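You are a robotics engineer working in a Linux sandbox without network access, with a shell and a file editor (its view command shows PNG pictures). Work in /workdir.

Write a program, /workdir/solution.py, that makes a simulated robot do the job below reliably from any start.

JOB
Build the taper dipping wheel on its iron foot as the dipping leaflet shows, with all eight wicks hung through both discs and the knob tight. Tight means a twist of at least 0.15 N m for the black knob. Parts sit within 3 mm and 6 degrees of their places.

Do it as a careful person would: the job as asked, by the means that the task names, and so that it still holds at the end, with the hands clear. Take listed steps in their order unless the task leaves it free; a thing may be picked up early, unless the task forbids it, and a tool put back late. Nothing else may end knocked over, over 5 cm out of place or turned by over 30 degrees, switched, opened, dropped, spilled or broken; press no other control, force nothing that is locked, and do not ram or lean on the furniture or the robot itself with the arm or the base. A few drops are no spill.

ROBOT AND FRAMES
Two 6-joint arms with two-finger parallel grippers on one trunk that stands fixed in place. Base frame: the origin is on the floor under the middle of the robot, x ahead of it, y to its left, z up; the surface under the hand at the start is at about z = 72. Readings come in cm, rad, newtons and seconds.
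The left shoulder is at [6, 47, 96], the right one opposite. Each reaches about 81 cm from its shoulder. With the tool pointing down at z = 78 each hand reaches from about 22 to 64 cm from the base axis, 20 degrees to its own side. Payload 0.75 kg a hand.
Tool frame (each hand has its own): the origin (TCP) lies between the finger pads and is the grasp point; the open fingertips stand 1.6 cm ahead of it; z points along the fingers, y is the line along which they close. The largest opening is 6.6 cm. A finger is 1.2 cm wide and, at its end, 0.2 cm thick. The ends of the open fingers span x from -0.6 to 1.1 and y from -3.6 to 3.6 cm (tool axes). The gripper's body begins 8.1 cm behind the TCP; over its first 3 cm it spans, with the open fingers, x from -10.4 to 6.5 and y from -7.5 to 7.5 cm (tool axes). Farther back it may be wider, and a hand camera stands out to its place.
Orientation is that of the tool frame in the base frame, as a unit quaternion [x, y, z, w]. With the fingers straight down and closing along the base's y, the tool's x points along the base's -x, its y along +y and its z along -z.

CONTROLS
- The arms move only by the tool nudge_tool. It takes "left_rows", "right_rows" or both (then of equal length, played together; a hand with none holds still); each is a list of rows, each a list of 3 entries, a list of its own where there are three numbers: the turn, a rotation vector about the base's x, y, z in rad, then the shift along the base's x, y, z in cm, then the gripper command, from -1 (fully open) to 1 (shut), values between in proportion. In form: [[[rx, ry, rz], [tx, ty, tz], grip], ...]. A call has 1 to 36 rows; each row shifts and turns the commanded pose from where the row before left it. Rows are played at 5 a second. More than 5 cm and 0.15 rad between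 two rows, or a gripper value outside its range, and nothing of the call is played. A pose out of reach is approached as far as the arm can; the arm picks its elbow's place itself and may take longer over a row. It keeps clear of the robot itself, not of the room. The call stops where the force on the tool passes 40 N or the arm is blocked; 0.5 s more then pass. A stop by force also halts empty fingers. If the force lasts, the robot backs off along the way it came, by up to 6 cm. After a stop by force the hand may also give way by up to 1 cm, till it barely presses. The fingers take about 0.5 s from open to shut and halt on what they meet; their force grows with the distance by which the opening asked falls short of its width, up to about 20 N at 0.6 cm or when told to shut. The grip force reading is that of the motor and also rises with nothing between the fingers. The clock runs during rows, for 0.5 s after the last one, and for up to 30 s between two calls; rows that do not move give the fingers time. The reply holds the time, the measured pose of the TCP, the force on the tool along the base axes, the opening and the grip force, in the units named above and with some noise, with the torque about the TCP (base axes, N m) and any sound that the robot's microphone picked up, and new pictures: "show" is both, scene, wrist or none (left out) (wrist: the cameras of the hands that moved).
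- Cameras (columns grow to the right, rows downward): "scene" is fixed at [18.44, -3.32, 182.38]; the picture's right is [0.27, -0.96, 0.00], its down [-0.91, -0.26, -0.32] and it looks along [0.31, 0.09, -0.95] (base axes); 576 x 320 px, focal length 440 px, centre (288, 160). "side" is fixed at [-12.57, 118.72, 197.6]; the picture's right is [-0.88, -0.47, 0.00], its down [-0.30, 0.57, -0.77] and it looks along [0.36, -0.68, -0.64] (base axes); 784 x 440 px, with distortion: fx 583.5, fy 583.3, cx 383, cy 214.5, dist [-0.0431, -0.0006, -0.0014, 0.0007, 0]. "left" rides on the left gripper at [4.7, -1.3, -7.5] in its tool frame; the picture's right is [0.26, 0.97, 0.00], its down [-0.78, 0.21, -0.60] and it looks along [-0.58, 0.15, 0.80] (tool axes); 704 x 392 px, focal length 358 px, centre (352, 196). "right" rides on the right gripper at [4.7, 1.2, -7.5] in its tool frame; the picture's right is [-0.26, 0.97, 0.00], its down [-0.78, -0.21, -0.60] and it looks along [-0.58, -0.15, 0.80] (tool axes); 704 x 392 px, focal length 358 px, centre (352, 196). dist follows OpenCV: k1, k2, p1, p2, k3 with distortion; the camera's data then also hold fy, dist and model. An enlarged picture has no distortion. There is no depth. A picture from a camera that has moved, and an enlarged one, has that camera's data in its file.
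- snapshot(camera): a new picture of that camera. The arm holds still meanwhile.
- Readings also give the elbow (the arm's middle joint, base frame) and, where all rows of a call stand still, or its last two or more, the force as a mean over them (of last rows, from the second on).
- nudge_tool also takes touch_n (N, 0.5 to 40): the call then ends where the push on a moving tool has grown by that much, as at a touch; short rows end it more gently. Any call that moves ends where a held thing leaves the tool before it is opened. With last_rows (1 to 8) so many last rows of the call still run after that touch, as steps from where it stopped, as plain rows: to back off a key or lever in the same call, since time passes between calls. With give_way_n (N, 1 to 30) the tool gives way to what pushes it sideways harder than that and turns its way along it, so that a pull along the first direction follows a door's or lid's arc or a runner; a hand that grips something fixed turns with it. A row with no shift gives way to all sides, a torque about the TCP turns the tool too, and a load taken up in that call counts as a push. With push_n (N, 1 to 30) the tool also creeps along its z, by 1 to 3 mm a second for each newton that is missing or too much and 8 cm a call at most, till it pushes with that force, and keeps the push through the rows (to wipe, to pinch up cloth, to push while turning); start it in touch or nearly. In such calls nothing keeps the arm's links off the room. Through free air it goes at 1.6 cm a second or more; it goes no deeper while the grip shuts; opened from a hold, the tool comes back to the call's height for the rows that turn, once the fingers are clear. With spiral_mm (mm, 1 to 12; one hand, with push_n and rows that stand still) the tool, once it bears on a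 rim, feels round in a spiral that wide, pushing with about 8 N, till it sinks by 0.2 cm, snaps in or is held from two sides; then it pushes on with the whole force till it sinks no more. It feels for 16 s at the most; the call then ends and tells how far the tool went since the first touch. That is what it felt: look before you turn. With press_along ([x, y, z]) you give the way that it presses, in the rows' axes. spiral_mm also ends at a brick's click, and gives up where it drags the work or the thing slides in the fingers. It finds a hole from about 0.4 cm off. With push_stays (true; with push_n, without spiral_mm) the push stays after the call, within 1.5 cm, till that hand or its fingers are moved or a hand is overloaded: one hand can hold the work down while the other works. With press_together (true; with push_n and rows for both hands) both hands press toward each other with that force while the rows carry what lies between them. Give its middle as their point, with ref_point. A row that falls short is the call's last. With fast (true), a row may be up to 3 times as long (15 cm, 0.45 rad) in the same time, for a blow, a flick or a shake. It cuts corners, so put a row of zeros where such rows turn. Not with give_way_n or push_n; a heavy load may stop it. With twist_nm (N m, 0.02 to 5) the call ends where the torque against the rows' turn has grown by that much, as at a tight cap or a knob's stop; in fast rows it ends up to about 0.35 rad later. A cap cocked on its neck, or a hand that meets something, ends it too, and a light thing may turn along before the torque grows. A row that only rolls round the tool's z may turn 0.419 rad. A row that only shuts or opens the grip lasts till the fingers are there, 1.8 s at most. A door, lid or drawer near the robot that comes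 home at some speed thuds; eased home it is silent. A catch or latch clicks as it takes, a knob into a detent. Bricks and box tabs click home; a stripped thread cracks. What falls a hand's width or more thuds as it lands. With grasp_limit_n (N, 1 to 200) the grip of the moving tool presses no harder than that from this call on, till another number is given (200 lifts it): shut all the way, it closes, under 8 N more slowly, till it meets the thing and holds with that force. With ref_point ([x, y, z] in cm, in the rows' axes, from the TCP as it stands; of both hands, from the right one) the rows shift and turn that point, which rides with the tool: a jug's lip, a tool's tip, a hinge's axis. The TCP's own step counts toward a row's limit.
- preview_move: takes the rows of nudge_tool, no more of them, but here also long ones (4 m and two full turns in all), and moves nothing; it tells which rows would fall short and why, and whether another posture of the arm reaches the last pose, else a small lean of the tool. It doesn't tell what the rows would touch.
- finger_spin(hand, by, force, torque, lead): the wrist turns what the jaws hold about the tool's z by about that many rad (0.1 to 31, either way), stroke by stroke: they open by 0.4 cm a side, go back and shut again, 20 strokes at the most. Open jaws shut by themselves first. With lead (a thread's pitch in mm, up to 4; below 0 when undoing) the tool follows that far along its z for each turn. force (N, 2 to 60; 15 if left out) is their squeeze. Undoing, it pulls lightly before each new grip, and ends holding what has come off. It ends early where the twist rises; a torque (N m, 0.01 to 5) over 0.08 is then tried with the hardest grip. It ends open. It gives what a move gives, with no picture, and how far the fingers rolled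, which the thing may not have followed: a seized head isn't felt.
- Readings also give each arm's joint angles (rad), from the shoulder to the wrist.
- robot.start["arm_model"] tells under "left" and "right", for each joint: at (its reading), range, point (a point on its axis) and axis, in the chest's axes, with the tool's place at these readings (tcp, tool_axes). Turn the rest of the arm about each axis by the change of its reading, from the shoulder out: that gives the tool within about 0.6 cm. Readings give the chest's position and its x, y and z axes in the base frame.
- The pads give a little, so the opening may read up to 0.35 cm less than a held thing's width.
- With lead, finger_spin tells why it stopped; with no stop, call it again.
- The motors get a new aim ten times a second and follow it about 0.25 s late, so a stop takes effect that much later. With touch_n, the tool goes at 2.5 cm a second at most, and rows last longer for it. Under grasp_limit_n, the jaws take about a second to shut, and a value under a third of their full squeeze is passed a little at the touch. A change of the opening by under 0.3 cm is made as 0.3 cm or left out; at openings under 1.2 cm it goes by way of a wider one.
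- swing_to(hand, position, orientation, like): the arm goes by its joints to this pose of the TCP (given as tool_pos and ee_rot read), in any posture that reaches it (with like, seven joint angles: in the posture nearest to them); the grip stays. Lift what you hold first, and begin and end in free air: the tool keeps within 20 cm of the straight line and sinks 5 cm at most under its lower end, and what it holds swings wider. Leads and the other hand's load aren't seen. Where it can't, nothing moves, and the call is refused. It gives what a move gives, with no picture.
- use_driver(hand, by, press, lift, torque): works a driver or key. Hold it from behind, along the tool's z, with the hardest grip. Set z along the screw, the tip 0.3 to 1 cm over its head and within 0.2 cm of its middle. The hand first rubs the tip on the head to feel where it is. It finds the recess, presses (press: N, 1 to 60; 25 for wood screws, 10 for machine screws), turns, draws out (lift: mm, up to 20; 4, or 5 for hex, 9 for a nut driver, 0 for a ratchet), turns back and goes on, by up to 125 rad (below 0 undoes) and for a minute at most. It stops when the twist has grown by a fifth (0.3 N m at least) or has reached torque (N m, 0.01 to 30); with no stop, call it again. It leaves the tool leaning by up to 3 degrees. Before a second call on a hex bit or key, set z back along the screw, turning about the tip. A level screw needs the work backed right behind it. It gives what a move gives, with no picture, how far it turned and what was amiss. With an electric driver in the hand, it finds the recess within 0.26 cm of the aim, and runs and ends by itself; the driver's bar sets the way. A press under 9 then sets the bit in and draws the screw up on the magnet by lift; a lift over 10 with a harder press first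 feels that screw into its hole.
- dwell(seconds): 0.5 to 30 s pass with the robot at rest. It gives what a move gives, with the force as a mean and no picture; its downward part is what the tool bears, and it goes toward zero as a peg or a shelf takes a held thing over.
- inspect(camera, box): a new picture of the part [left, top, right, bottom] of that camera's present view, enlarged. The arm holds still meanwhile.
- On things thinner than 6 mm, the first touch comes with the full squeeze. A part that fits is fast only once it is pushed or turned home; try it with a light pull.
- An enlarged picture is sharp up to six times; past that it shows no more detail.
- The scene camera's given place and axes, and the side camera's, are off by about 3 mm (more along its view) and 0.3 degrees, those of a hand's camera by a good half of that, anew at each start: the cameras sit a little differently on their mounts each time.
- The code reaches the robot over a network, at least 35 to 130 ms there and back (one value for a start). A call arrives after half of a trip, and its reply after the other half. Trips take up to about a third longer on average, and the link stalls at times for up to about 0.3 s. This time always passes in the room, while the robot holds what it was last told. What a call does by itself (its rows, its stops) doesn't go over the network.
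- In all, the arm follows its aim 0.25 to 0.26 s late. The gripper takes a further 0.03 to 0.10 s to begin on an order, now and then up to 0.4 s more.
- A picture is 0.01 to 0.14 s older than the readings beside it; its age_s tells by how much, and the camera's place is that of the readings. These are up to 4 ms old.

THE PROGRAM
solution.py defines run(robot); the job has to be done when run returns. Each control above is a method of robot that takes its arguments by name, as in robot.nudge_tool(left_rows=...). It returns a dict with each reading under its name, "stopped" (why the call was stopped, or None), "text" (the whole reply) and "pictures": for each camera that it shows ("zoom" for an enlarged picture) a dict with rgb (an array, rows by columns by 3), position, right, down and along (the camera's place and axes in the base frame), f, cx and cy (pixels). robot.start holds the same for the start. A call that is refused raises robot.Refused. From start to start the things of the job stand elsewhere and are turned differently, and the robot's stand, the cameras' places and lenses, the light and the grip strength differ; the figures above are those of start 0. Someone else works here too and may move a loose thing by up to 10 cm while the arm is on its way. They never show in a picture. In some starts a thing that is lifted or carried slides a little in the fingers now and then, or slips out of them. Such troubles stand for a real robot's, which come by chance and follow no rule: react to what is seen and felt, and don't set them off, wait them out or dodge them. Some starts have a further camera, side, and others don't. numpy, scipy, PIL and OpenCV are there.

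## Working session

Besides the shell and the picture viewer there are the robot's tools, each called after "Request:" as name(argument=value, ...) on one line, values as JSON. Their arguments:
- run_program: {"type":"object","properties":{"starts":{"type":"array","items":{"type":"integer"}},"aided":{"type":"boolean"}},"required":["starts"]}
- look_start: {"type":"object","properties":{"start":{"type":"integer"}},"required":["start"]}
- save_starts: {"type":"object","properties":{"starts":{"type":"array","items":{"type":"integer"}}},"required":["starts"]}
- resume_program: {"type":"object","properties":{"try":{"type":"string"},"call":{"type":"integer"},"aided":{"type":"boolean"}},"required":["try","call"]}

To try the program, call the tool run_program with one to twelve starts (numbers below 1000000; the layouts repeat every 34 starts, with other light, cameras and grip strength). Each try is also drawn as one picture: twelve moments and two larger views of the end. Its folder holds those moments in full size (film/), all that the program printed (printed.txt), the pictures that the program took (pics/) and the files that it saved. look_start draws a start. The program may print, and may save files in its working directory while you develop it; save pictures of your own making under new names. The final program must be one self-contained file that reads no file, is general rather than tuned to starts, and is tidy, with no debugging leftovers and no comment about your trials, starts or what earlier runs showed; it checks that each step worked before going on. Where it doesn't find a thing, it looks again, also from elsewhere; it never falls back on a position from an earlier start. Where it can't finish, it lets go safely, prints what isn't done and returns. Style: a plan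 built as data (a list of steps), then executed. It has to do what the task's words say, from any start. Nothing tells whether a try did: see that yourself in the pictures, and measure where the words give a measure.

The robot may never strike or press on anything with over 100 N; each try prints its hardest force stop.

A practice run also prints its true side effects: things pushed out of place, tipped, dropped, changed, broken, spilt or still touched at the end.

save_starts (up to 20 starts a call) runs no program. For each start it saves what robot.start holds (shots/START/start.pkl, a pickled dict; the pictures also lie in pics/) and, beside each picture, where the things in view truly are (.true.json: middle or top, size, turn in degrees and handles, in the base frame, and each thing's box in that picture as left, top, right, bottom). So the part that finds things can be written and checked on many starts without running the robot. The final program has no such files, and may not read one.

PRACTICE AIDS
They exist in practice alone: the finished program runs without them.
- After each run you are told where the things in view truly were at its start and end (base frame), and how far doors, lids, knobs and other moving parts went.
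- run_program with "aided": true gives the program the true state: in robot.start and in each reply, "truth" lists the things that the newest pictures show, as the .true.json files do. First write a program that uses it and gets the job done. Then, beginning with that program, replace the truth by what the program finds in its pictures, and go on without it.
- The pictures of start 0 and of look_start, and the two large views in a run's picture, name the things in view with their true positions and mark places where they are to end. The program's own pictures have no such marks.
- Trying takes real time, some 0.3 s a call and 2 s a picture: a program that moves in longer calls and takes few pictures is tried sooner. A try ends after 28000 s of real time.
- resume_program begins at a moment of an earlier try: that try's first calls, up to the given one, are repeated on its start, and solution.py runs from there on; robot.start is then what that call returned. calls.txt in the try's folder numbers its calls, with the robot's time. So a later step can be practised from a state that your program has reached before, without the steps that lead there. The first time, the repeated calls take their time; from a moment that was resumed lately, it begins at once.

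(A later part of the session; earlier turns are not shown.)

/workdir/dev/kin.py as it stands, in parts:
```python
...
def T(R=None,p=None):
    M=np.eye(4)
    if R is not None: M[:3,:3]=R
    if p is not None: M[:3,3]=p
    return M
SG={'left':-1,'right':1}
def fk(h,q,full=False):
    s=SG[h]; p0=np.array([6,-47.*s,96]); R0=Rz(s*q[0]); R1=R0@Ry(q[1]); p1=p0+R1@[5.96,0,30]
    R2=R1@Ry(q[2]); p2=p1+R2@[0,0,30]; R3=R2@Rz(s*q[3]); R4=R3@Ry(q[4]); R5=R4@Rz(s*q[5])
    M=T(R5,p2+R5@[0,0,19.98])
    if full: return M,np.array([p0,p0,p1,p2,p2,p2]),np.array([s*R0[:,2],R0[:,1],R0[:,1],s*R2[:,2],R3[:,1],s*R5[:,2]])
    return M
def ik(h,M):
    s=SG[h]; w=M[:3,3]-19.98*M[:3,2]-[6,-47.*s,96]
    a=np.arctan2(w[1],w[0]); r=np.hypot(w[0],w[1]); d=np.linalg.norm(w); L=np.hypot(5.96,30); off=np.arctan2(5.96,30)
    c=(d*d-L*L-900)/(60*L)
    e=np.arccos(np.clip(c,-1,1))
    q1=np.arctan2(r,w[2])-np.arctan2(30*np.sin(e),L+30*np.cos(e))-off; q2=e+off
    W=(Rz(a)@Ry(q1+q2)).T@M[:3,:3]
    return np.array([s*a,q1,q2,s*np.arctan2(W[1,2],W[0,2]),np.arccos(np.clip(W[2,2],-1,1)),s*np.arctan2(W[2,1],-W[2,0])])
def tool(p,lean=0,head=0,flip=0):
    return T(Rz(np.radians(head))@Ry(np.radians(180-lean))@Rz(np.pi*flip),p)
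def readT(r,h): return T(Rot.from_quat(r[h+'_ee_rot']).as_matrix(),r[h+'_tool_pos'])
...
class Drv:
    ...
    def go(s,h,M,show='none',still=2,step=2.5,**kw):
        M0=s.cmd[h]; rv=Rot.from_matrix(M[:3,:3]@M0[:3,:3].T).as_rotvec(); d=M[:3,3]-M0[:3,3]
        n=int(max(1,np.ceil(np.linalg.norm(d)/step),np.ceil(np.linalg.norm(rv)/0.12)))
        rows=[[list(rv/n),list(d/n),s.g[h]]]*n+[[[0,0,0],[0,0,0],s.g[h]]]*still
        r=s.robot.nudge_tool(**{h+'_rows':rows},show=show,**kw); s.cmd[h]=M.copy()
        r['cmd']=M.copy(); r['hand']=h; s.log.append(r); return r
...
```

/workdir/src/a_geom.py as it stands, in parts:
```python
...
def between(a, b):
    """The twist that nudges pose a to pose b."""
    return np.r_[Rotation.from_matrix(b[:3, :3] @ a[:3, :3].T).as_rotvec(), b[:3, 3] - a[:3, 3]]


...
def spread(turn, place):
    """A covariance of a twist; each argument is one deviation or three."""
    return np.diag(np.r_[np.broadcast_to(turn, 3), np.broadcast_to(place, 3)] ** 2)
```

```bash
cd /workdir && cat > dev/fitarm.py <<'EOF'
import sys; sys.path.insert(0,'/workdir/dev')
from lib import *
import kin
D=pickle.load(open('/workdir/dev/calib.pkl','rb'))
def basis(h,q,cam):
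    M,P,A=kin.fk(h,q,True); c=cam[:3,3]
    J=np.array([np.r_[a,np.cross(a,c-p)] for p,a in zip(P,A)]).T
    B={}
    for k in range(6): B['off%d'%k]=J[:,k]
    # gravity torque (approx)
    coms=[(1,(P[1]+P[2])/2,.8),(2,(P[2]+P[3])/2,.7),(5,P[3]+10*M[:3,2],.7)]
    for k in range(6):
        tau=sum(m*np.cross(x-P[k],[0,0,-9.81])@A[k]/100 for j,x,m in coms if j>=k)
        B['g%d'%k]=J[:,k]*tau
    for k in range(6): B['lin%d'%k]=J[:,k]*(q[k]-[.7,.5,1.3,0,1.2,0][k])
    R=M[:3,:3]
    for k in range(3):
        B['tr%d'%k]=np.r_[R[:,k],np.cross(R[:,k],c-M[:3,3])]
        B['tt%d'%k]=np.r_[0,0,0,R[:,k]]
        e=np.eye(3)[k]
        B['br%d'%k]=np.r_[e,np.cross(e,c-P[0])]
        B['bt%d'%k]=np.r_[0,0,0,e]
    return B
def solve(L,names,verbose=True):
    A=[];y=[];raw=[]
    for e in L:
        B=basis(e['h'],e['q'],e['cam']); J=np.array([B[n] for n in names]).T
        C=np.linalg.inv(e['info']+1e-6*np.eye(6))*2+spread(0.0005,0.015)
        W=np.linalg.inv(np.linalg.cholesky(C)); d=between(e['cam'],e['true'])
        A.append(W@J);y.append(W@d);raw.append((J,d))
    A=np.vstack(A);y=np.concatenate(y)
    pr=np.array([1/.5 if n[:2] in('tt','bt') else 1/.05 for n in names])
    N=A.T@A+np.diag(pr**2); x=np.linalg.solve(N,A.T@y); sd=np.sqrt(np.diag(np.linalg.inv(N)))
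    r=np.array([d-J@x for J,d in raw])
    if verbose: print('  chi %.2f'%np.sqrt(np.mean((y-A@x)**2)),'rms',(r[:,:3].std(0)/DEG).round(2),r[:,3:].std(0).round(3),' '.join('%s %.2f(%.2f)'%(n,v*(1 if n[:2] in('tt','bt') else 57.3),s*(1 if n[:2] in('tt','bt') else 57.3)) for n,v,s in zip(names,x,sd)))
    return r
off=['off%d'%k for k in range(6)]; tt=['tt0','tt1','tt2']; tr=['tr0','tr1']; g=['g1','g2','g3','g4']; bt=['bt0','bt1','bt2']
if __name__=='__main__':
  for names in (off+tt,off+tt+tr,off+tt+tr+g,off+tt+tr+g+bt,off+tt+tr+bt+['lin%d'%k for k in range(6)]):
    print(names)
    for s,L in D.items():
        for h in('right','left'):
            solve([e for e in L if e['h']==h and e['share']>.6],names)
EOF
python3 dev/fitarm.py
```

```text
['off0', 'off1', 'off2', 'off3', 'off4', 'off5', 'tt0', 'tt1', 'tt2']
  chi 2.52 rms [0.08 0.13 0.05] [0.066 0.095 0.062] off0 0.38(0.01) off1 0.45(0.02) off2 -0.65(0.02) off3 -1.86(0.01) off4 1.05(0.02) off5 3.06(0.02) tt0 -0.27(0.01) tt1 -0.16(0.01) tt2 0.29(0.01)
  chi 0.97 rms [0.05 0.05 0.03] [0.035 0.023 0.028] off0 -0.31(0.02) off1 -0.73(0.06) off2 0.18(0.18) off3 1.57(0.02) off4 -0.41(0.16) off5 -1.84(0.02) tt0 -0.09(0.01) tt1 -0.05(0.01) tt2 0.48(0.09)
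  chi 3.70 rms [0.1  0.13 0.12] [0.083 0.125 0.108] off0 -0.16(0.01) off1 0.73(0.02) off2 -0.97(0.03) off3 -1.55(0.01) off4 2.50(0.03) off5 -0.79(0.02) tt0 0.12(0.01) tt1 -0.04(0.01) tt2 -0.01(0.01)
  chi 0.83 rms [0.04 0.06 0.05] [0.023 0.02  0.028] off0 1.48(0.01) off1 -0.03(0.05) off2 0.42(0.18) off3 -3.29(0.02) off4 -1.52(0.16) off5 2.25(0.02) tt0 -0.11(0.01) tt1 -0.08(0.01) tt2 -0.32(0.09)
  chi 2.80 rms [0.15 0.11 0.07] [0.087 0.065 0.079] off0 -0.45(0.01) off1 0.03(0.02) off2 -0.30(0.02) off3 1.01(0.01) off4 0.65(0.03) off5 1.15(0.02) tt0 0.27(0.01) tt1 0.02(0.01) tt2 -0.03(0.01)
  chi 1.07 rms [0.03 0.09 0.08] [0.039 0.02  0.031] off0 1.07(0.02) off1 0.23(0.05) off2 0.10(0.17) off3 -1.86(0.02) off4 -0.98(0.18) off5 2.08(0.02) tt0 0.16(0.01) tt1 -0.09(0.01) tt2 -0.45(0.10)
['off0', 'off1', 'off2', 'off3', 'off4', 'off5', 'tt0', 'tt1', 'tt2', 'tr0', 'tr1']
  chi 2.45 rms [0.06 0.09 0.05] [0.059 0.093 0.058] off0 0.41(0.01) off1 0.52(0.02) off2 -0.70(0.03) off3 -1.90(0.01) off4 1.09(0.02) off5 3.10(0.02) tt0 -0.26(0.01) tt1 -0.17(0.01) tt2 0.26(0.01) tr0 -0.01(0.02) tr1 -0.11(0.02)
  chi 0.94 rms [0.04 0.05 0.03] [0.035 0.023 0.027] off0 -0.28(0.02) off1 -0.68(0.09) off2 0.13(0.18) off3 1.52(0.03) off4 -0.40(0.16) off5 -1.82(0.02) tt0 -0.08(0.02) tt1 -0.03(0.01) tt2 0.46(0.09) tr0 0.06(0.03) tr1 -0.04(0.04)
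  chi 3.38 rms [0.16 0.24 0.1 ] [0.113 0.131 0.084] off0 -0.23(0.01) off1 0.54(0.02) off2 -0.78(0.03) off3 -1.44(0.01) off4 2.32(0.03) off5 -0.89(0.02) tt0 0.08(0.01) tt1 -0.02(0.01) tt2 0.01(0.02) tr0 0.06(0.02) tr1 0.31(0.02)
  chi 0.83 rms [0.04 0.06 0.05] [0.022 0.02  0.028] off0 1.47(0.02) off1 -0.05(0.08) off2 0.44(0.18) off3 -3.28(0.03) off4 -1.52(0.16) off5 2.24(0.02) tt0 -0.12(0.02) tt1 -0.08(0.01) tt2 -0.31(0.09) tr0 -0.01(0.03) tr1 0.02(0.04)
  chi 2.36 rms [0.09 0.11 0.06] [0.092 0.076 0.06 ] off0 -0.46(0.01) off1 -0.09(0.02) off2 -0.19(0.03) off3 0.99(0.01) off4 0.56(0.03) off5 1.15(0.02) tt0 0.24(0.01) tt1 -0.01(0.01) tt2 -0.03(0.01) tr0 -0.23(0.02) tr1 0.20(0.02)
  chi 1.05 rms [0.03 0.08 0.08] [0.038 0.022 0.032] off0 1.05(0.02) off1 0.14(0.06) off2 0.19(0.17) off3 -1.83(0.03) off4 -1.03(0.18) off5 2.05(0.03) tt0 0.15(0.01) tt1 -0.10(0.01) tt2 -0.42(0.10) tr0 -0.02(0.03) tr1 0.07(0.03)
['off0', 'off1', 'off2', 'off3', 'off4', 'off5', 'tt0', 'tt1', 'tt2', 'tr0', 'tr1', 'g1', 'g2', 'g3', 'g4']
  chi 2.30 rms [0.06 0.09 0.05] [0.058 0.091 0.055] off0 0.41(0.01) off1 0.74(0.05) off2 -0.72(0.08) off3 -1.90(0.02) off4 1.11(0.03) off5 3.09(0.02) tt0 -0.25(0.01) tt1 -0.17(0.01) tt2 0.23(0.02) tr0 -0.02(0.02) tr1 -0.13(0.02) g1 -0.02(0.01) g2 -0.03(0.03) g3 -0.27(0.11) g4 0.48(0.10)
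  chi 0.73 rms [0.03 0.05 0.03] [0.033 0.02  0.023] off0 -0.28(0.02) off1 -2.05(0.35) off2 0.87(1.99) off3 1.51(0.03) off4 -0.34(0.19) off5 -1.82(0.02) tt0 -0.07(0.02) tt1 -0.04(0.01) tt2 0.51(0.10) tr0 0.09(0.03) tr1 0.03(0.04) g1 0.17(0.04) g2 -0.23(0.66) g3 3.10(0.81) g4 1.91(0.88)
  chi 2.29 rms [0.12 0.17 0.09] [0.064 0.093 0.068] off0 -0.22(0.01) off1 1.89(0.06) off2 -1.95(0.08) off3 -1.45(0.01) off4 2.12(0.04) off5 -0.91(0.02) tt0 0.14(0.01) tt1 -0.01(0.01) tt2 -0.29(0.02) tr0 0.07(0.02) tr1 0.06(0.02) g1 -0.14(0.01) g2 0.36(0.03) g3 -0.35(0.12) g4 0.53(0.10)
  chi 0.81 rms [0.04 0.06 0.06] [0.022 0.02  0.025] off0 1.47(0.02) off1 0.18(0.34) off2 1.23(1.99) off3 -3.27(0.03) off4 -1.36(0.19) off5 2.24(0.02) tt0 -0.12(0.02) tt1 -0.09(0.01) tt2 -0.25(0.10) tr0 -0.01(0.03) tr1 0.03(0.04) g1 -0.03(0.04) g2 -0.30(0.66) g3 0.33(0.80) g4 0.96(0.88)
  chi 1.99 rms [0.08 0.13 0.06] [0.075 0.058 0.05 ] off0 -0.45(0.01) off1 0.56(0.05) off2 -1.01(0.08) off3 0.95(0.02) off4 0.46(0.03) off5 1.18(0.02) tt0 0.25(0.01) tt1 0.01(0.01) tt2 -0.17(0.02) tr0 -0.23(0.02) tr1 0.06(0.02) g1 -0.08(0.01) g2 0.29(0.03) g3 0.25(0.12) g4 0.07(0.10)
  chi 1.02 rms [0.04 0.08 0.08] [0.038 0.024 0.031] off0 1.06(0.02) off1 0.17(0.30) off2 -1.54(1.18) off3 -1.85(0.03) off4 -1.17(0.23) off5 2.06(0.03) tt0 0.14(0.01) tt1 -0.10(0.01) tt2 -0.48(0.13) tr0 -0.00(0.03) tr1 0.07(0.04) g1 -0.00(0.04) g2 0.61(0.41) g3 0.10(0.62) g4 -0.69(0.62)
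['off0', 'off1', 'off2', 'off3', 'off4', 'off5', 'tt0', 'tt1', 'tt2', 'tr0', 'tr1', 'g1', 'g2', 'g3', 'g4', 'bt0', 'bt1', 'bt2']
  chi 1.42 rms [0.1  0.08 0.05] [0.03  0.054 0.05 ] off0 0.56(0.03) off1 -0.07(0.09) off2 -0.39(0.10) off3 -1.94(0.02) off4 1.09(0.04) off5 3.27(0.03) tt0 -0.17(0.01) tt1 -0.17(0.01) tt2 0.15(0.04) tr0 -0.03(0.02) tr1 -0.24(0.03) g1 0.01(0.01) g2 0.13(0.04) g3 0.17(0.13) g4 0.23(0.11) bt0 0.38(0.03) bt1 0.20(0.02) bt2 -0.16(0.06)
  chi 0.55 rms [0.03 0.04 0.03] [0.022 0.019 0.023] off0 -0.41(0.37) off1 0.61(0.78) off2 -0.53(2.01) off3 1.51(0.03) off4 -0.87(0.30) off5 -1.95(0.37) tt0 -0.13(0.03) tt1 -0.01(0.05) tt2 -0.30(0.24) tr0 0.08(0.03) tr1 0.03(0.04) g1 0.01(0.06) g2 -0.09(0.66) g3 1.30(0.91) g4 0.64(0.95) bt0 -0.43(0.33) bt1 0.28(0.27) bt2 0.09(0.35)
  chi 1.45 rms [0.09 0.12 0.09] [0.047 0.072 0.054] off0 0.27(0.03) off1 0.44(0.10) off2 -0.65(0.11) off3 -1.43(0.02) off4 2.24(0.05) off5 -0.43(0.03) tt0 0.23(0.01) tt1 0.04(0.01) tt2 -0.40(0.05) tr0 0.07(0.02) tr1 0.00(0.03) g1 -0.05(0.01) g2 0.25(0.04) g3 -0.18(0.15) g4 -0.26(0.13) bt0 0.73(0.04) bt1 0.07(0.02) bt2 -0.30(0.07)
  chi 0.77 rms [0.05 0.06 0.05] [0.022 0.021 0.025] off0 1.07(0.36) off1 1.23(0.77) off2 0.92(2.00) off3 -3.28(0.04) off4 -1.69(0.30) off5 1.84(0.36) tt0 -0.12(0.03) tt1 -0.02(0.05) tt2 -0.38(0.25) tr0 -0.02(0.03) tr1 0.02(0.04) g1 -0.09(0.06) g2 -0.30(0.66) g3 -0.01(0.89) g4 0.65(0.97) bt0 -0.46(0.32) bt1 -0.15(0.26) bt2 0.32(0.36)
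  chi 1.57 rms [0.08 0.1  0.06] [0.05  0.067 0.041] off0 -0.18(0.03) off1 -0.18(0.08) off2 -0.27(0.09) off3 1.02(0.02) off4 0.62(0.04) off5 1.40(0.03) tt0 0.25(0.01) tt1 0.07(0.01) tt2 -0.37(0.04) tr0 -0.17(0.02) tr1 0.17(0.02) g1 -0.02(0.01) g2 0.12(0.03) g3 -0.21(0.15) g4 -0.52(0.11) bt0 0.32(0.03) bt1 -0.07(0.02) bt2 -0.37(0.06)
  chi 0.99 rms [0.04 0.07 0.07] [0.038 0.023 0.032] off0 0.88(0.35) off1 1.17(0.69) off2 -1.98(1.22) off3 -1.85(0.03) off4 -1.53(0.31) off5 1.89(0.35) tt0 0.13(0.02) tt1 -0.08(0.05) tt2 -0.39(0.22) tr0 -0.01(0.03) tr1 0.07(0.04) g1 -0.06(0.05) g2 0.68(0.41) g3 0.12(0.69) g4 -0.68(0.70) bt0 -0.25(0.31) bt1 0.04(0.23) bt2 0.53(0.33)
['off0', 'off1', 'off2', 'off3', 'off4', 'off5', 'tt0', 'tt1', 'tt2', 'tr0', 'tr1', 'bt0', 'bt1', 'bt2', 'lin0', 'lin1', 'lin2', 'lin3', 'lin4', 'lin5']
  chi 1.34 rms [0.08 0.08 0.07] [0.032 0.04  0.051] off0 0.57(0.03) off1 0.13(0.06) off2 -0.04(0.08) off3 -1.93(0.02) off4 0.98(0.05) off5 3.27(0.03) tt0 -0.17(0.01) tt1 -0.18(0.01) tt2 0.14(0.04) tr0 -0.02(0.02) tr1 -0.22(0.02) bt0 0.34(0.03) bt1 0.16(0.02) bt2 -0.11(0.06) lin0 -0.12(0.03) lin1 -0.11(0.05) lin2 -0.17(0.04) lin3 -0.00(0.06) lin4 -0.15(0.05) lin5 0.00(0.02)
  chi 0.49 rms [0.03 0.04 0.02] [0.022 0.018 0.02 ] off0 -0.47(0.38) off1 -0.06(0.73) off2 -0.12(0.46) off3 1.50(0.03) off4 -0.84(0.49) off5 -1.86(0.37) tt0 -0.19(0.07) tt1 0.00(0.06) tt2 0.00(0.39) tr0 0.09(0.03) tr1 0.02(0.04) bt0 -0.24(0.34) bt1 0.15(0.28) bt2 0.02(0.35) lin0 0.74(0.62) lin1 -0.66(0.45) lin2 -0.67(0.37) lin3 -0.81(0.63) lin4 -0.36(0.40) lin5 0.11(0.08)
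  chi 1.32 rms [0.09 0.13 0.07] [0.045 0.059 0.055] off0 0.27(0.04) off1 0.05(0.06) off2 0.35(0.09) off3 -1.43(0.02) off4 2.05(0.06) off5 -0.43(0.04) tt0 0.25(0.01) tt1 0.04(0.01) tt2 -0.26(0.04) tr0 0.07(0.02) tr1 -0.01(0.03) bt0 0.74(0.04) bt1 0.09(0.02) bt2 -0.11(0.06) lin0 -0.03(0.04) lin1 -0.50(0.05) lin2 -0.32(0.04) lin3 -0.14(0.08) lin4 -0.17(0.05) lin5 -0.03(0.02)
  chi 0.62 rms [0.04 0.06 0.03] [0.022 0.017 0.023] off0 1.04(0.38) off1 -0.13(0.73) off2 0.45(0.46) off3 -3.28(0.04) off4 -1.40(0.50) off5 1.94(0.36) tt0 -0.16(0.07) tt1 -0.02(0.06) tt2 -0.18(0.39) tr0 -0.03(0.03) tr1 0.01(0.04) bt0 -0.27(0.33) bt1 -0.26(0.28) bt2 -0.02(0.36) lin0 0.55(0.63) lin1 -0.30(0.50) lin2 -0.11(0.42) lin3 0.28(0.61) lin4 0.01(0.42) lin5 0.15(0.08)
  chi 1.34 rms [0.07 0.11 0.04] [0.049 0.041 0.038] off0 -0.21(0.03) off1 -0.37(0.06) off2 0.26(0.09) off3 0.99(0.02) off4 0.43(0.06) off5 1.38(0.03) tt0 0.26(0.01) tt1 0.05(0.01) tt2 -0.29(0.04) tr0 -0.19(0.02) tr1 0.16(0.02) bt0 0.25(0.03) bt1 -0.05(0.02) bt2 -0.24(0.06) lin0 -0.10(0.04) lin1 -0.47(0.05) lin2 -0.31(0.04) lin3 -0.03(0.06) lin4 -0.16(0.05) lin5 -0.06(0.02)
  chi 0.80 rms [0.03 0.08 0.05] [0.037 0.018 0.032] off0 0.94(0.37) off1 0.27(0.68) off2 0.38(0.52) off3 -1.83(0.04) off4 -1.34(0.40) off5 1.91(0.36) tt0 0.19(0.06) tt1 -0.10(0.05) tt2 -0.35(0.34) tr0 -0.02(0.04) tr1 0.07(0.04) bt0 -0.07(0.34) bt1 -0.13(0.25) bt2 0.29(0.32) lin0 -0.16(0.57) lin1 -0.54(0.38) lin2 -0.55(0.33) lin3 -0.43(0.46) lin4 -0.20(0.38) lin5 0.08(0.07)
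```

```bash
cd /workdir
cat > solution.py <<'EOF'
import sys,pickle,time; sys.path.insert(0,'/workdir/dev')
from kin import *
np.set_printoptions(precision=1,suppress=True,linewidth=200)
def run(robot):
    D=Drv(robot); rng=np.random.default_rng(1); log=[]
    base={'left':tool([44,16,92],35,-40),'right':tool([44,-10,92],20,45)}
    for h in SG: D.go(h,base[h])
    q0={h:ik(h,base[h]) for h in SG}
    def play(tag,path):
        kw={}
        for h in SG:
            rows=[]
            for dq in path:
                M=fk(h,q0[h]+dq*1e-3); M0=D.cmd[h]
                rows.append([list(Rot.from_matrix(M[:3,:3]@M0[:3,:3].T).as_rotvec()),list(M[:3,3]-M0[:3,3]),-1]); D.cmd[h]=M
            kw[h+'_rows']=rows
        r=robot.nudge_tool(**kw)
        q={h:(ik(h,readT(r,h))-q0[h])*1e3 for h in SG}
        log.append(dict(tag=tag,path=np.array(path),q=q,r=r)); return q
    one=np.ones(6)
    play('pre',[-30*one]); play('pre',[-20*one,-10*one,0*one])
    for k in range(1,16): play('stair',[k*one])
    for k in range(1,24): play('stair',[(15-2*k)*one])
    for n in(1,4):
      for k in range(8):
        t=rng.uniform(-5,5,6); play('const%d'%n,[t-30,t-30]+[t-30*(1-(i+1)/n) for i in range(n)])
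    amp=np.array([12,24,20,10,10,10])
    for k in range(8):
        t=rng.uniform(-5,5,6); play('degauss',[t+amp*(1-i/12)*(-1)**i for i in range(13)])
    for k in range(8):
        t=rng.uniform(-5,5,6); play('degauss2',[t+amp*(1-i/20)*np.cos(i*np.pi/2) for i in range(21)])
    play('pre',[-30*one,-30*one,0*one])
    for a in(1,2,3,4,5,6,8,10,12,-4,-8,-12,-16,-20,-24,-28):
        play('pulse',[a*one,0*one])
    for k in range(3): play('rest',[0*one]*5)
    pickle.dump(log,open('log.pkl','wb'))
EOF
```

```text
(no output)
```

Request:
run_program(starts=[1,2])

```text
start 1: the program ran to its end; ended at 144 s after 94 calls; force stops 0; side effects: none; picture: runs/007_start1/film.png
truly, at the start (base frame, cm): square post middle [41.0, 36.0, 79.9], turned -90.0 degrees; red guide disc middle [39.2, -20.9, 73.6], turned -93.0 degrees; blue wick disc middle [41.3, -35.1, 73.7], turned -20.0 degrees; wooden sleeve middle [51.5, -38.7, 74.9], turned -17.0 degrees; white keeper disc middle [62.2, -25.7, 73.2], turned 5.0 degrees; weighted wick middle [50.0, 38.5, 79.0], turned 0.0 degrees; weighted wick middle [50.0, 33.5, 79.0], turned 0.0 degrees; weighted wick middle [50.0, 28.5, 79.0], turned 0.0 degrees; weighted wick middle [50.0, 23.5, 79.0], turned 0.0 degrees; weighted wick middle [55.0, 38.5, 79.0], turned 0.0 degrees; weighted wick middle [55.0, 33.5, 79.0], turned 0.0 degrees; weighted wick middle [55.0, 28.5, 79.0], turned 0.0 degrees; weighted wick middle [55.0, 23.5, 79.0], turned 0.0 degrees; black knob middle [32.1, 25.5, 73.5], turned -84.0 degrees; wick rack board middle [47.0, 31.0, 77.4], turned -90.0 degrees; iron foot middle [47.0, 0.0, 73.7], turned -90.0 degrees
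truly, at the end (base frame, cm): square post middle [41.0, 36.0, 79.9], turned -90.0 degrees; red guide disc middle [39.2, -20.9, 73.6], turned -93.0 degrees; blue wick disc middle [41.3, -35.1, 73.7], turned -20.0 degrees; wooden sleeve middle [51.5, -38.7, 74.9], turned -17.0 degrees; white keeper disc middle [62.2, -25.7, 73.2], turned 5.0 degrees; weighted wick middle [50.0, 38.5, 79.0], turned 0.0 degrees; weighted wick middle [50.0, 33.5, 79.0], turned 0.0 degrees; weighted wick middle [50.0, 28.5, 79.0], turned 0.0 degrees; weighted wick middle [50.0, 23.5, 79.0], turned 0.0 degrees; weighted wick middle [55.0, 38.5, 79.0], turned 0.0 degrees; weighted wick middle [55.0, 33.5, 79.0], turned 0.0 degrees; weighted wick middle [55.0, 28.5, 79.0], turned 0.0 degrees; weighted wick middle [55.0, 23.5, 79.0], turned 0.0 degrees; black knob middle [32.1, 25.5, 73.5], turned -84.0 degrees; iron foot middle [47.0, 0.0, 73.7], turned -90.0 degrees; wick rack board middle [47.0, 31.0, 77.4], turned -90.0 degrees

start 2: the program ran to its end; ended at 151 s after 94 calls; force stops 0; side effects: none; picture: runs/007_start2/film.png
truly, at the start (base frame, cm): square post middle [40.3, 34.6, 79.9], turned -88.0 degrees; red guide disc middle [40.8, -19.6, 73.6], turned -97.0 degrees; blue wick disc middle [42.5, -39.1, 73.7], turned 89.0 degrees; wooden sleeve middle [39.5, -28.5, 74.9], turned -69.0 degrees; white keeper disc middle [63.5, -19.2, 73.3], turned -24.0 degrees; weighted wick middle [49.2, 37.4, 79.0], turned 2.0 degrees; weighted wick middle [49.4, 32.4, 79.0], turned 2.0 degrees; weighted wick middle [49.6, 27.4, 79.0], turned 2.0 degrees; weighted wick middle [49.8, 22.4, 79.0], turned 2.0 degrees; weighted wick middle [54.2, 37.6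, 79.0], turned 2.0 degrees; weighted wick middle [54.4, 32.6, 79.0], turned 2.0 degrees; weighted wick middle [54.6, 27.6, 79.0], turned 2.0 degrees; weighted wick middle [54.8, 22.7, 79.0], turned 2.0 degrees; black knob middle [30.8, 22.8, 73.5], turned 161.0 degrees; wick rack board middle [46.5, 29.8, 77.4], turned -88.0 degrees; iron foot middle [47.0, 0.0, 73.7], turned -90.0 degrees
truly, at the end (base frame, cm): square post middle [40.3, 34.6, 79.9], turned -88.0 degrees; red guide disc middle [40.8, -19.6, 73.6], turned -97.0 degrees; blue wick disc middle [42.5, -39.1, 73.7], turned 89.0 degrees; wooden sleeve middle [39.5, -28.5, 74.9], turned -69.0 degrees; white keeper disc middle [63.5, -19.2, 73.3], turned -24.0 degrees; weighted wick middle [49.2, 37.4, 79.0], turned 2.0 degrees; weighted wick middle [49.4, 32.4, 79.0], turned 2.0 degrees; weighted wick middle [49.6, 27.4, 79.0], turned 2.0 degrees; weighted wick middle [49.8, 22.4, 79.0], turned 2.0 degrees; weighted wick middle [54.2, 37.6, 79.0], turned 2.0 degrees; weighted wick middle [54.4, 32.6, 79.0], turned 2.0 degrees; weighted wick middle [54.6, 27.6, 79.0], turned 2.0 degrees; weighted wick middle [54.8, 22.7, 79.0], turned 2.0 degrees; black knob middle [30.8, 22.8, 73.5], turned 161.0 degrees; iron foot middle [47.0, 0.0, 73.7], turned -90.0 degrees; wick rack board middle [46.5, 29.8, 77.4], turned -88.0 degrees
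```

```bash
cd /workdir && cat > /tmp/a.py <<'EOF'
import pickle,numpy as np
np.set_printoptions(precision=1,suppress=True,linewidth=220,floatmode='fixed')
for s in(1,2):
    L=pickle.load(open('runs/007_start%d/log.pkl'%s,'rb'))
    for e in L:
        if s==2 and e['tag'] in('stair',): continue
        t=e['path'][-1]
        f=lambda v:' '.join('%6.1f'%x for x in v)
        if e['tag'] in('stair','pulse','pre','rest'): print('%-8s %5.1f |'%(e['tag'],e['path'][0][0]),f(e['q']['left']),'|',f(e['q']['right']))
        else: print('%-14s |'%e['tag'],f(e['q']['left']-t),'|',f(e['q']['right']-t))
EOF
python3 /tmp/a.py
```

```text
pre      -30.0 |  -32.9   -5.9  -14.9    8.0  -32.5  -65.9 |  -39.5   -9.2  -25.2    3.6   -6.9  -53.5
pre      -20.0 |   -8.6   -2.4   -1.3   34.5   -2.2  -36.5 |   -8.3   -7.7   -8.3   21.4   12.4  -27.8
stair      1.0 |   -8.1   -1.5    0.8   36.8   -3.1  -39.8 |   -8.8   -6.1   -9.0   25.4   14.4  -28.4
stair      2.0 |   -5.6   -1.1    6.6   34.8   -7.0  -35.2 |   -6.9   -7.1   -2.6   25.9   10.9  -28.7
stair      3.0 |   -4.5    1.5    5.6   26.1    5.0  -25.5 |   -6.8   -6.3   -0.3   34.7   11.4  -28.5
stair      4.0 |   -1.6    2.3    6.4   22.3    3.3  -19.7 |   -6.8   -6.8    1.9   34.8    9.7  -28.6
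stair      5.0 |   -1.8    4.3    6.5   37.3    3.5  -29.1 |   -5.8   -5.1    2.0   32.0   15.0  -25.4
stair      6.0 |   -1.7    4.3    7.8   37.3    2.3  -29.0 |   -3.2   -4.1    3.1   31.0   12.7  -22.4
stair      7.0 |   -0.1    4.4    8.5   29.3    1.6  -19.1 |   -0.3    0.2    2.6   32.6   20.9  -19.4
stair      8.0 |    0.3    4.0    9.5   39.5    7.9  -21.3 |    1.0   -0.6    3.6   32.1   20.7  -17.7
stair      9.0 |   -0.0    5.3    8.7   41.4    9.2  -23.1 |    1.2   -0.7    4.2   32.0   20.3  -17.6
stair     10.0 |    0.7    7.0   13.4   40.7    7.3  -23.9 |    1.2   -0.7    4.2   32.0   20.3  -17.6
stair     11.0 |    5.9    6.6   15.8   26.6    3.5   -5.7 |    4.0   -0.1    8.7   32.2   20.7   -7.7
stair     12.0 |    5.1   10.8   14.5   41.1   11.6  -11.8 |    4.2   -0.7   12.2   32.8   17.7  -10.7
stair     13.0 |    5.8   10.5   17.0   40.6    9.4  -10.8 |    6.0   -0.3   14.0   31.9   19.9  -10.2
stair     14.0 |    7.6   11.1   18.7   38.4    6.9   -7.4 |    5.4    2.3   14.5   41.1   20.2  -10.9
stair     15.0 |    8.1   11.4   20.3   38.0    5.0   -6.6 |    5.0    2.9   14.3   42.5   21.9  -13.9
stair     13.0 |    8.1   11.4   20.3   38.0    5.0   -6.6 |    5.4    3.0   13.9   40.9   24.7  -12.6
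stair     11.0 |    6.4   11.3   19.8   52.9   11.7  -33.1 |    5.3    1.5   17.2   38.6   23.6  -11.7
stair      9.0 |    6.4   11.6   19.0   49.6   13.0  -32.5 |    2.7    2.3   16.2   39.6   23.9  -14.8
stair      7.0 |    4.9   10.1   20.6   32.1    4.1  -14.4 |    2.8    1.8   11.9   29.7   23.4  -14.1
stair      5.0 |    6.0   10.2   19.0   23.0    4.7  -10.6 |   -0.4    2.6   10.1   31.2   18.1  -20.8
stair      3.0 |    0.2    9.8   14.2   31.3    3.7  -23.8 |   -2.5    2.2    8.8   29.9   16.0  -20.4
stair      1.0 |    0.6   10.6   12.1   23.3    4.2  -21.6 |   -6.0    2.3    5.9   30.3   17.2  -24.0
stair     -1.0 |   -3.5   10.6    8.9   29.7   -0.7  -33.4 |   -7.0    2.4    7.3   24.9   13.2  -25.1
stair     -3.0 |   -5.1   10.4    6.0   20.2   -0.7  -28.2 |   -7.6    2.2    1.5   21.0   10.2  -25.6
stair     -5.0 |   -8.0   10.1    5.4   32.9   -4.5  -44.0 |   -9.8    1.4    2.5   21.5    9.9  -26.2
stair     -7.0 |  -10.4   10.8    3.7   22.2   -4.2  -33.2 |   -8.7    1.3    0.6   16.2    6.6  -23.3
stair     -9.0 |   -8.4   10.0   -1.4    4.6   -5.2  -17.9 |  -12.0    3.2   -4.8   15.2   10.9  -26.0
stair    -11.0 |  -12.4   10.3   -1.3   20.6   -7.9  -44.0 |  -16.4    2.5   -6.2   16.4    0.2  -30.0
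stair    -13.0 |  -17.9    8.8   -6.2   28.9  -11.9  -59.5 |  -19.4    2.2   -6.7   14.9   -0.1  -34.2
stair    -15.0 |  -17.7    7.5   -4.1   13.7  -15.8  -43.4 |  -19.1   -0.3   -8.2   13.9   -4.4  -34.2
stair    -17.0 |  -17.9    5.0   -6.6    6.7  -16.1  -40.6 |  -23.3    0.9  -17.7   14.0    0.3  -38.2
stair    -19.0 |  -19.7    2.7   -7.1   12.8  -20.2  -50.8 |  -24.8   -0.8  -18.4    9.0   -4.3  -38.1
stair    -21.0 |  -24.5    1.7   -9.1   22.3  -21.1  -63.2 |  -25.1   -0.8  -22.7    7.6    0.8  -41.3
stair    -23.0 |  -26.7    0.6   -9.8   20.5  -22.7  -66.8 |  -27.7   -4.2  -21.2    6.5   -3.1  -44.3
stair    -25.0 |  -26.9    0.2  -15.6   12.2  -19.9  -65.6 |  -28.9   -4.6  -24.6    6.2   -1.1  -45.3
stair    -27.0 |  -28.0   -2.7  -16.0   -4.3  -23.4  -49.6 |  -31.7   -7.8  -21.8   -1.8   -6.6  -49.6
stair    -29.0 |  -28.8   -4.1  -17.5   -0.4  -25.2  -54.3 |  -33.7  -12.7  -24.1   -1.3  -12.3  -50.7
stair    -31.0 |  -30.9   -6.8  -18.8   -4.0  -33.5  -55.0 |  -36.0  -13.5  -25.3   -1.3  -13.8  -54.9
const1         |   -2.7   -2.9   -1.2   19.8   -2.9  -21.7 |   -5.1  -11.6   -4.7   17.6    8.1  -20.4
const1         |   -5.5   -2.5    1.8   32.4   -8.7  -36.5 |   -3.5   -9.6   -5.1   22.4    4.9  -25.6
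const1         |   -2.2   -1.6    0.0   15.5   -6.7  -16.3 |   -4.6   -9.4   -8.5   17.5   11.2  -19.0
const1         |   -7.7   -2.6    2.9   29.3   -7.5  -31.0 |   -8.7  -10.0    2.0   20.7    0.5  -22.0
const1         |   -6.3   -3.5   -0.5   27.6   -5.1  -31.8 |   -7.5  -13.5    1.6   24.1   -0.9  -23.9
const1         |   -5.4   -1.2    0.1   23.0  -11.7  -26.6 |   -4.1   -9.2   -0.9   18.6    2.3  -22.2
const1         |   -7.1   -5.1    1.5   28.6   -8.1  -33.0 |   -3.8  -11.3   -5.8   19.1    5.2  -24.5
const1         |   -9.5   -4.3   -1.3   34.9   -3.5  -42.1 |   -4.1   -7.9   -2.5   18.8    5.4  -22.3
const4         |   -9.8   -1.8   -2.5   32.2   -3.1  -35.5 |   -9.4  -10.9   -8.2   22.7   10.1  -29.3
const4         |   -6.8   -2.1    0.4   24.9   -8.2  -30.1 |  -10.1   -9.7   -4.3   24.0    9.6  -24.5
const4         |   -8.7   -3.8    1.6   31.4   -7.3  -34.0 |   -7.8   -7.5   -9.9   22.7   15.0  -27.1
const4         |   -8.8   -1.9   -2.8   33.4   -3.8  -42.3 |   -8.3   -8.3  -10.4   20.4   12.7  -21.5
const4         |   -8.8   -1.0   -3.0   31.0   -7.5  -30.5 |   -8.9   -9.7   -5.3   23.9    9.1  -23.9
const4         |  -12.2   -2.6    1.5   45.0  -10.1  -53.7 |   -7.9  -10.8   -8.9   21.8   12.3  -20.2
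const4         |   -8.8    0.6   -1.4   31.7   -6.3  -34.2 |   -8.5   -9.5   -3.8   21.9    7.9  -22.3
const4         |   -7.4   -1.8   -2.5   22.3   -3.8  -24.4 |   -7.8  -11.5   -4.2   23.0    8.3  -22.0
degauss        |   -5.4   10.3    4.7   16.5   -3.7  -15.4 |   -6.2    1.8    2.9   23.4   14.1  -18.8
degauss        |   -6.4   13.4    5.8   24.1   -2.0  -26.0 |   -5.7    4.0   -5.4   25.2   15.0  -18.2
degauss        |   -7.3   14.1    5.7   41.6    3.4  -43.7 |   -5.1    6.9    3.8   26.0   11.4  -23.9
degauss        |   -4.9   13.2    5.0   24.2   -2.4  -26.1 |   -7.7    8.9   -2.7   27.9   14.9  -24.3
degauss        |   -4.0    8.7    5.6   30.7   -0.6  -31.6 |   -3.9    0.3    0.2   21.9   11.6  -17.7
degauss        |   -4.0   13.6    2.8   20.0    0.0  -21.6 |   -5.9    8.7   -1.9   23.7   17.5  -20.6
degauss        |   -3.1    9.1    4.7   11.8    4.2   -9.0 |   -5.2    3.8    0.8   21.8   12.9  -17.2
degauss        |   -4.3   12.8    1.8   15.7   -0.2  -18.9 |   -4.3    7.4   -2.2   25.7   11.5  -21.7
degauss2       |   -5.6   10.6    4.5   24.2   -1.4  -25.9 |   -4.3    5.2   -4.6   21.5   16.8  -18.4
degauss2       |   -6.0   11.6    3.7   18.8    3.6  -21.8 |   -7.0    5.1   -3.9   26.3   15.5  -23.2
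degauss2       |   -3.4   10.5    4.2    8.0   -1.4   -5.5 |   -4.6    4.5    1.6   25.3   11.4  -21.5
degauss2       |   -3.9   10.1    4.5   13.9   -2.5  -12.5 |   -5.2    3.2    2.1   24.3   10.1  -20.8
degauss2       |   -2.4    9.9    5.2   15.0    0.9  -16.7 |   -4.3    2.3    1.3   22.4   13.9  -21.5
degauss2       |   -3.7    9.9    4.0   17.3    3.8  -18.6 |   -6.3    3.1   -3.0   25.7   14.0  -21.7
degauss2       |   -4.6   11.3    2.0   19.5   -1.9  -20.9 |   -3.8    5.1   -3.9   24.3   15.2  -17.1
degauss2       |   -4.0    9.7    3.3   23.0    3.4  -25.6 |   -4.5    5.9   -1.0   27.5   16.1  -22.5
pre      -30.0 |   -7.7   -1.9    1.2   28.8  -13.0  -32.1 |   -1.7   -7.3  -10.8   15.4    8.6  -16.4
pulse      1.0 |   -8.0   -0.7    2.5   29.6   -7.2  -32.2 |   -1.4   -6.5   -4.3   16.1    7.8  -18.4
pulse      2.0 |   -5.3    0.5    2.2   23.1   -3.4  -23.5 |   -2.5   -5.2   -6.0   23.4   12.5  -20.4
pulse      3.0 |   -5.2    0.8    2.4   18.7    5.0  -19.0 |   -3.0   -5.1   -4.9   23.9   17.5  -21.1
pulse      4.0 |   -7.1    2.2    3.4   39.3    2.8  -34.6 |   -2.5   -5.3   -2.3   22.9   13.3  -20.2
pulse      5.0 |   -4.8    1.5    4.3   37.7    3.4  -39.7 |   -2.4   -4.6   -1.3   24.0   15.3  -17.9
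pulse      6.0 |   -4.7    2.7    5.5   36.4    2.3  -34.6 |   -2.9   -4.8   -0.3   26.6   13.9  -19.7
pulse      8.0 |   -5.1    1.7   10.4   38.8   -1.3  -39.1 |   -1.9   -5.4    3.9   25.4    8.4  -18.4
pulse     10.0 |   -0.0    4.4    8.4   17.3    1.4  -14.1 |   -2.8   -3.8    4.6   27.9   16.0  -20.3
pulse     12.0 |    3.2    5.0    9.0   10.6    4.9   -4.8 |   -0.7   -1.7    4.5   24.0   17.5  -20.1
pulse     -4.0 |   -1.2    4.6    7.8   22.8   -2.6  -22.5 |   -8.0   -1.2    1.2   22.8   10.9  -27.6
pulse     -8.0 |   -7.1    4.8    6.8   25.0   -3.5  -23.6 |   -9.1   -1.1    0.5   26.0   10.3  -21.3
pulse    -12.0 |   -6.5    4.7    2.1   21.5   -3.0  -20.8 |   -7.2   -2.3   -0.5   18.2   10.7  -24.5
pulse    -16.0 |   -8.1    4.9   -1.9   25.9   -5.4  -28.6 |   -4.3   -1.6   -3.6   16.4    8.3  -15.1
pulse    -20.0 |   -6.6    3.9   -2.2   19.6   -5.8  -24.8 |   -5.8   -2.0   -4.8   15.3   12.7  -15.2
pulse    -24.0 |   -4.6    5.2   -3.1   25.5   -2.9  -29.4 |   -6.3   -2.0   -6.2   22.3   10.0  -21.9
pulse    -28.0 |   -2.3    4.5   -6.3    9.5   -2.4   -7.7 |   -2.4   -1.2  -11.2   15.0   11.9  -18.9
rest       0.0 |   -1.9    4.4   -2.3   12.1   -4.2  -11.3 |   -0.9   -2.7   -8.1   18.8    8.6  -17.4
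rest       0.0 |   -1.9    4.4   -2.3   12.1   -4.2  -11.3 |   -0.9   -2.7   -8.1   18.8    8.6  -17.4
rest       0.0 |   -1.9    4.4   -2.3   12.1   -4.2  -11.3 |   -0.9   -2.7   -8.1   18.8    8.6  -17.4
pre      -30.0 |  -30.5  -10.7   -8.3    3.1  -39.0  -55.7 |  -39.7    2.9  -45.5   -2.1   -1.3  -53.5
pre      -20.0 |  -10.5   -2.6    5.1   24.3  -14.4  -38.0 |  -14.2    0.3   -7.3   27.2    8.4  -27.7
const1         |   -6.3   -4.6    7.7   16.3  -15.7  -21.6 |  -14.4  -12.9    4.5   30.9    8.9  -35.6
const1         |  -11.9   -4.1    5.1   33.5  -15.1  -43.9 |   -8.8  -15.5    4.9   24.8    2.9  -27.6
const1         |   -2.9   -7.8   15.6    8.2  -21.0  -11.4 |   -9.8  -19.7    7.6   23.5    2.1  -25.5
const1         |    0.2  -13.4    6.4    4.4   -9.2   -8.6 |   -7.4  -17.8   -0.1   20.1    8.5  -24.7
const1         |   -6.7  -13.8    7.6   25.1   -5.0  -28.2 |   -8.3  -17.2   -3.3   24.6   14.0  -24.6
const1         |   -8.1  -16.4   17.1   22.7  -13.0  -29.1 |  -10.7   -9.6   -7.7   26.1   14.9  -31.4
const1         |   -1.5   -5.6   11.6   15.6  -21.3  -20.1 |   -9.4  -15.3  -10.1   28.2   18.0  -31.6
const1         |   -6.4   -8.4   -0.6   18.0   -2.9  -25.5 |  -12.6  -10.4  -17.3   24.5   22.2  -33.2
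const4         |   -6.9   -8.8    5.2   15.8   -5.0  -17.7 |   -7.8  -16.4    0.2   23.3    8.4  -19.0
const4         |   -6.2   -8.2    5.8   17.2  -11.2  -24.2 |  -12.9  -14.4    0.2   26.7    9.1  -24.1
const4         |   -4.2   -7.6    6.4    2.0  -10.3   -4.2 |   -9.3  -10.4   -3.3   24.4   10.5  -23.1
const4         |   -6.2   -7.8    1.2   11.1   -4.3  -20.0 |   -6.7  -15.4    0.9   24.3    5.1  -24.6
const4         |   -7.6   -4.6    3.5   14.3   -8.3  -20.6 |   -9.7  -15.1    2.4   22.8    5.1  -21.5
const4         |  -10.5   -3.6    3.7   32.3  -10.5  -34.6 |  -11.5  -17.5    1.9   20.3    5.2  -27.7
const4         |  -11.0   -4.1    0.5   27.3   -8.1  -34.9 |  -10.6   -8.1   -3.8   22.2    9.5  -28.3
const4         |  -12.0   -5.8    1.0   23.3   -3.6  -36.4 |   -8.4  -10.0    2.6   23.5    6.5  -22.1
degauss        |   -4.1   10.3    7.5   16.9   -8.5  -19.3 |   -6.0    0.4   -3.7   23.1   15.5  -19.1
degauss        |   -5.3    8.1   10.9   20.4   -8.5  -18.2 |   -9.3    1.8    9.5   28.8   12.7  -23.0
degauss        |   -0.3    6.5   12.5   15.4  -11.7  -15.5 |   -8.6    5.0    2.8   27.7   16.3  -25.5
degauss        |   -5.8    9.5    4.1   18.0   -3.6  -18.2 |  -10.9    2.7   -0.1   26.2   12.9  -24.8
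degauss        |   -2.2    1.9   10.9   22.5   -2.5  -25.9 |   -9.4   -3.5    2.9   28.5   11.3  -24.6
degauss        |   -0.9    7.4   11.5    8.9   -6.3  -10.4 |   -9.4    2.7    7.7   29.2   10.8  -27.0
degauss        |   -3.7    5.4    3.1   14.7   -0.6  -19.2 |   -8.7   -1.9    5.3   27.8   17.1  -26.3
degauss        |   -4.0   13.9    9.6   12.4  -13.6  -15.0 |   -4.7   -3.2    6.6   21.8   11.8  -16.4
degauss2       |   -4.0    7.0    7.0   14.3   -0.3  -12.4 |   -7.1   -4.3    1.9   29.3   17.6  -23.0
degauss2       |   -4.6    6.4    6.5   14.4    1.6  -17.6 |   -7.8    1.0    5.7   31.8   14.9  -26.8
degauss2       |   -3.5    6.8    8.5   19.5   -4.3  -26.2 |   -9.8   -3.9    8.1   28.2   10.6  -24.3
degauss2       |   -5.7    4.5   10.8   19.3   -1.0  -20.5 |   -5.6   -4.8    7.2   23.4   13.1  -16.1
degauss2       |   -4.1    4.6    7.4   19.3   -9.2  -23.4 |   -6.5    0.4    2.1   23.4   12.3  -17.8
degauss2       |   -2.6    4.3   13.0   17.8   -9.9  -23.6 |   -8.1   -8.9    3.6   24.5   15.7  -22.8
degauss2       |   -2.8    7.7    7.5   24.5   -8.5  -30.6 |   -7.7   -5.1    5.5   26.2   11.5  -20.2
degauss2       |   -4.0    8.0    6.6   17.6  -10.0  -25.1 |   -9.6   -1.4    6.1   26.0   10.9  -22.4
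pre      -30.0 |   -1.6   -7.9    6.3    5.3  -10.7   -7.1 |  -10.5   -8.9   -8.3   27.2    9.7  -26.4
pulse      1.0 |   -1.9   -8.4    9.0   10.0  -11.4   -8.6 |   -8.6   -8.6   -3.7   24.6   13.5  -20.7
pulse      2.0 |   -1.7   -3.4    6.9    7.2   -5.1   -7.3 |   -8.1   -9.3    0.3   25.4   18.5  -19.7
pulse      3.0 |   -1.7   -2.8    8.7   26.9  -10.2  -23.9 |   -6.2   -8.3    0.7   23.2   19.7  -16.8
pulse      4.0 |   -4.1   -2.7    8.0   31.2   -4.8  -33.5 |   -6.4   -8.2    0.2   26.5   21.2  -18.5
pulse      5.0 |   -1.7   -1.9    7.2   19.5   -4.4  -17.1 |   -4.1   -9.0    0.7   26.4   23.3  -16.2
pulse      6.0 |   -2.0   -0.5    8.1   24.4   -5.0  -18.7 |   -5.1  -10.3    3.8   30.4   16.4  -21.9
pulse      8.0 |   -1.9   -0.6   11.0   26.1   -5.3  -26.5 |   -4.6   -8.9    1.8   26.3   20.2  -19.4
pulse     10.0 |    0.9   -0.9   12.6    0.2   -8.8    3.5 |   -1.8   -8.1    4.9   26.1   13.7  -14.0
pulse     12.0 |    1.9   -0.8   15.4   21.3   -2.8  -20.2 |   -7.0   -7.9    8.2   33.1   15.2  -20.7
pulse     -4.0 |   -0.1   -0.2   13.4   19.8   -5.2  -19.0 |   -8.8   -7.1    2.9   24.3   16.3  -20.0
pulse     -8.0 |   -4.5   -0.5   11.1   28.6   -4.8  -35.9 |  -10.7   -8.0    4.5   25.1    9.2  -23.2
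pulse    -12.0 |   -9.3   -0.6    7.9   22.2  -10.9  -27.0 |   -9.1   -7.6    3.9   19.6    9.2  -22.5
pulse    -16.0 |   -5.5   -0.8    6.7    7.3  -13.1   -9.3 |   -9.5   -4.0   -8.7   25.1   22.9  -28.1
pulse    -20.0 |   -2.4   -0.9    7.0    5.8   -7.4   -9.6 |   -8.4   -4.2    2.6   25.2    7.2  -25.5
pulse    -24.0 |   -5.0   -0.3    6.8   14.8  -12.8  -17.5 |   -8.9   -5.6   -0.8   30.9   12.6  -28.7
pulse    -28.0 |  -13.4   -7.3   14.3   25.4  -12.6  -31.7 |   -9.8   -7.3   10.4   25.3    2.7  -24.4
rest       0.0 |  -12.2   -6.9   14.1   25.1  -10.9  -30.3 |   -9.3   -5.9    9.8   26.0    3.8  -24.3
rest       0.0 |  -12.2   -6.9   14.1   25.1  -10.9  -30.3 |   -9.3   -5.9    9.8   26.0    3.8  -24.3
rest       0.0 |  -12.2   -6.9   14.1   25.1  -10.9  -30.3 |   -9.3   -5.9    9.8   26.0    3.8  -24.3
```

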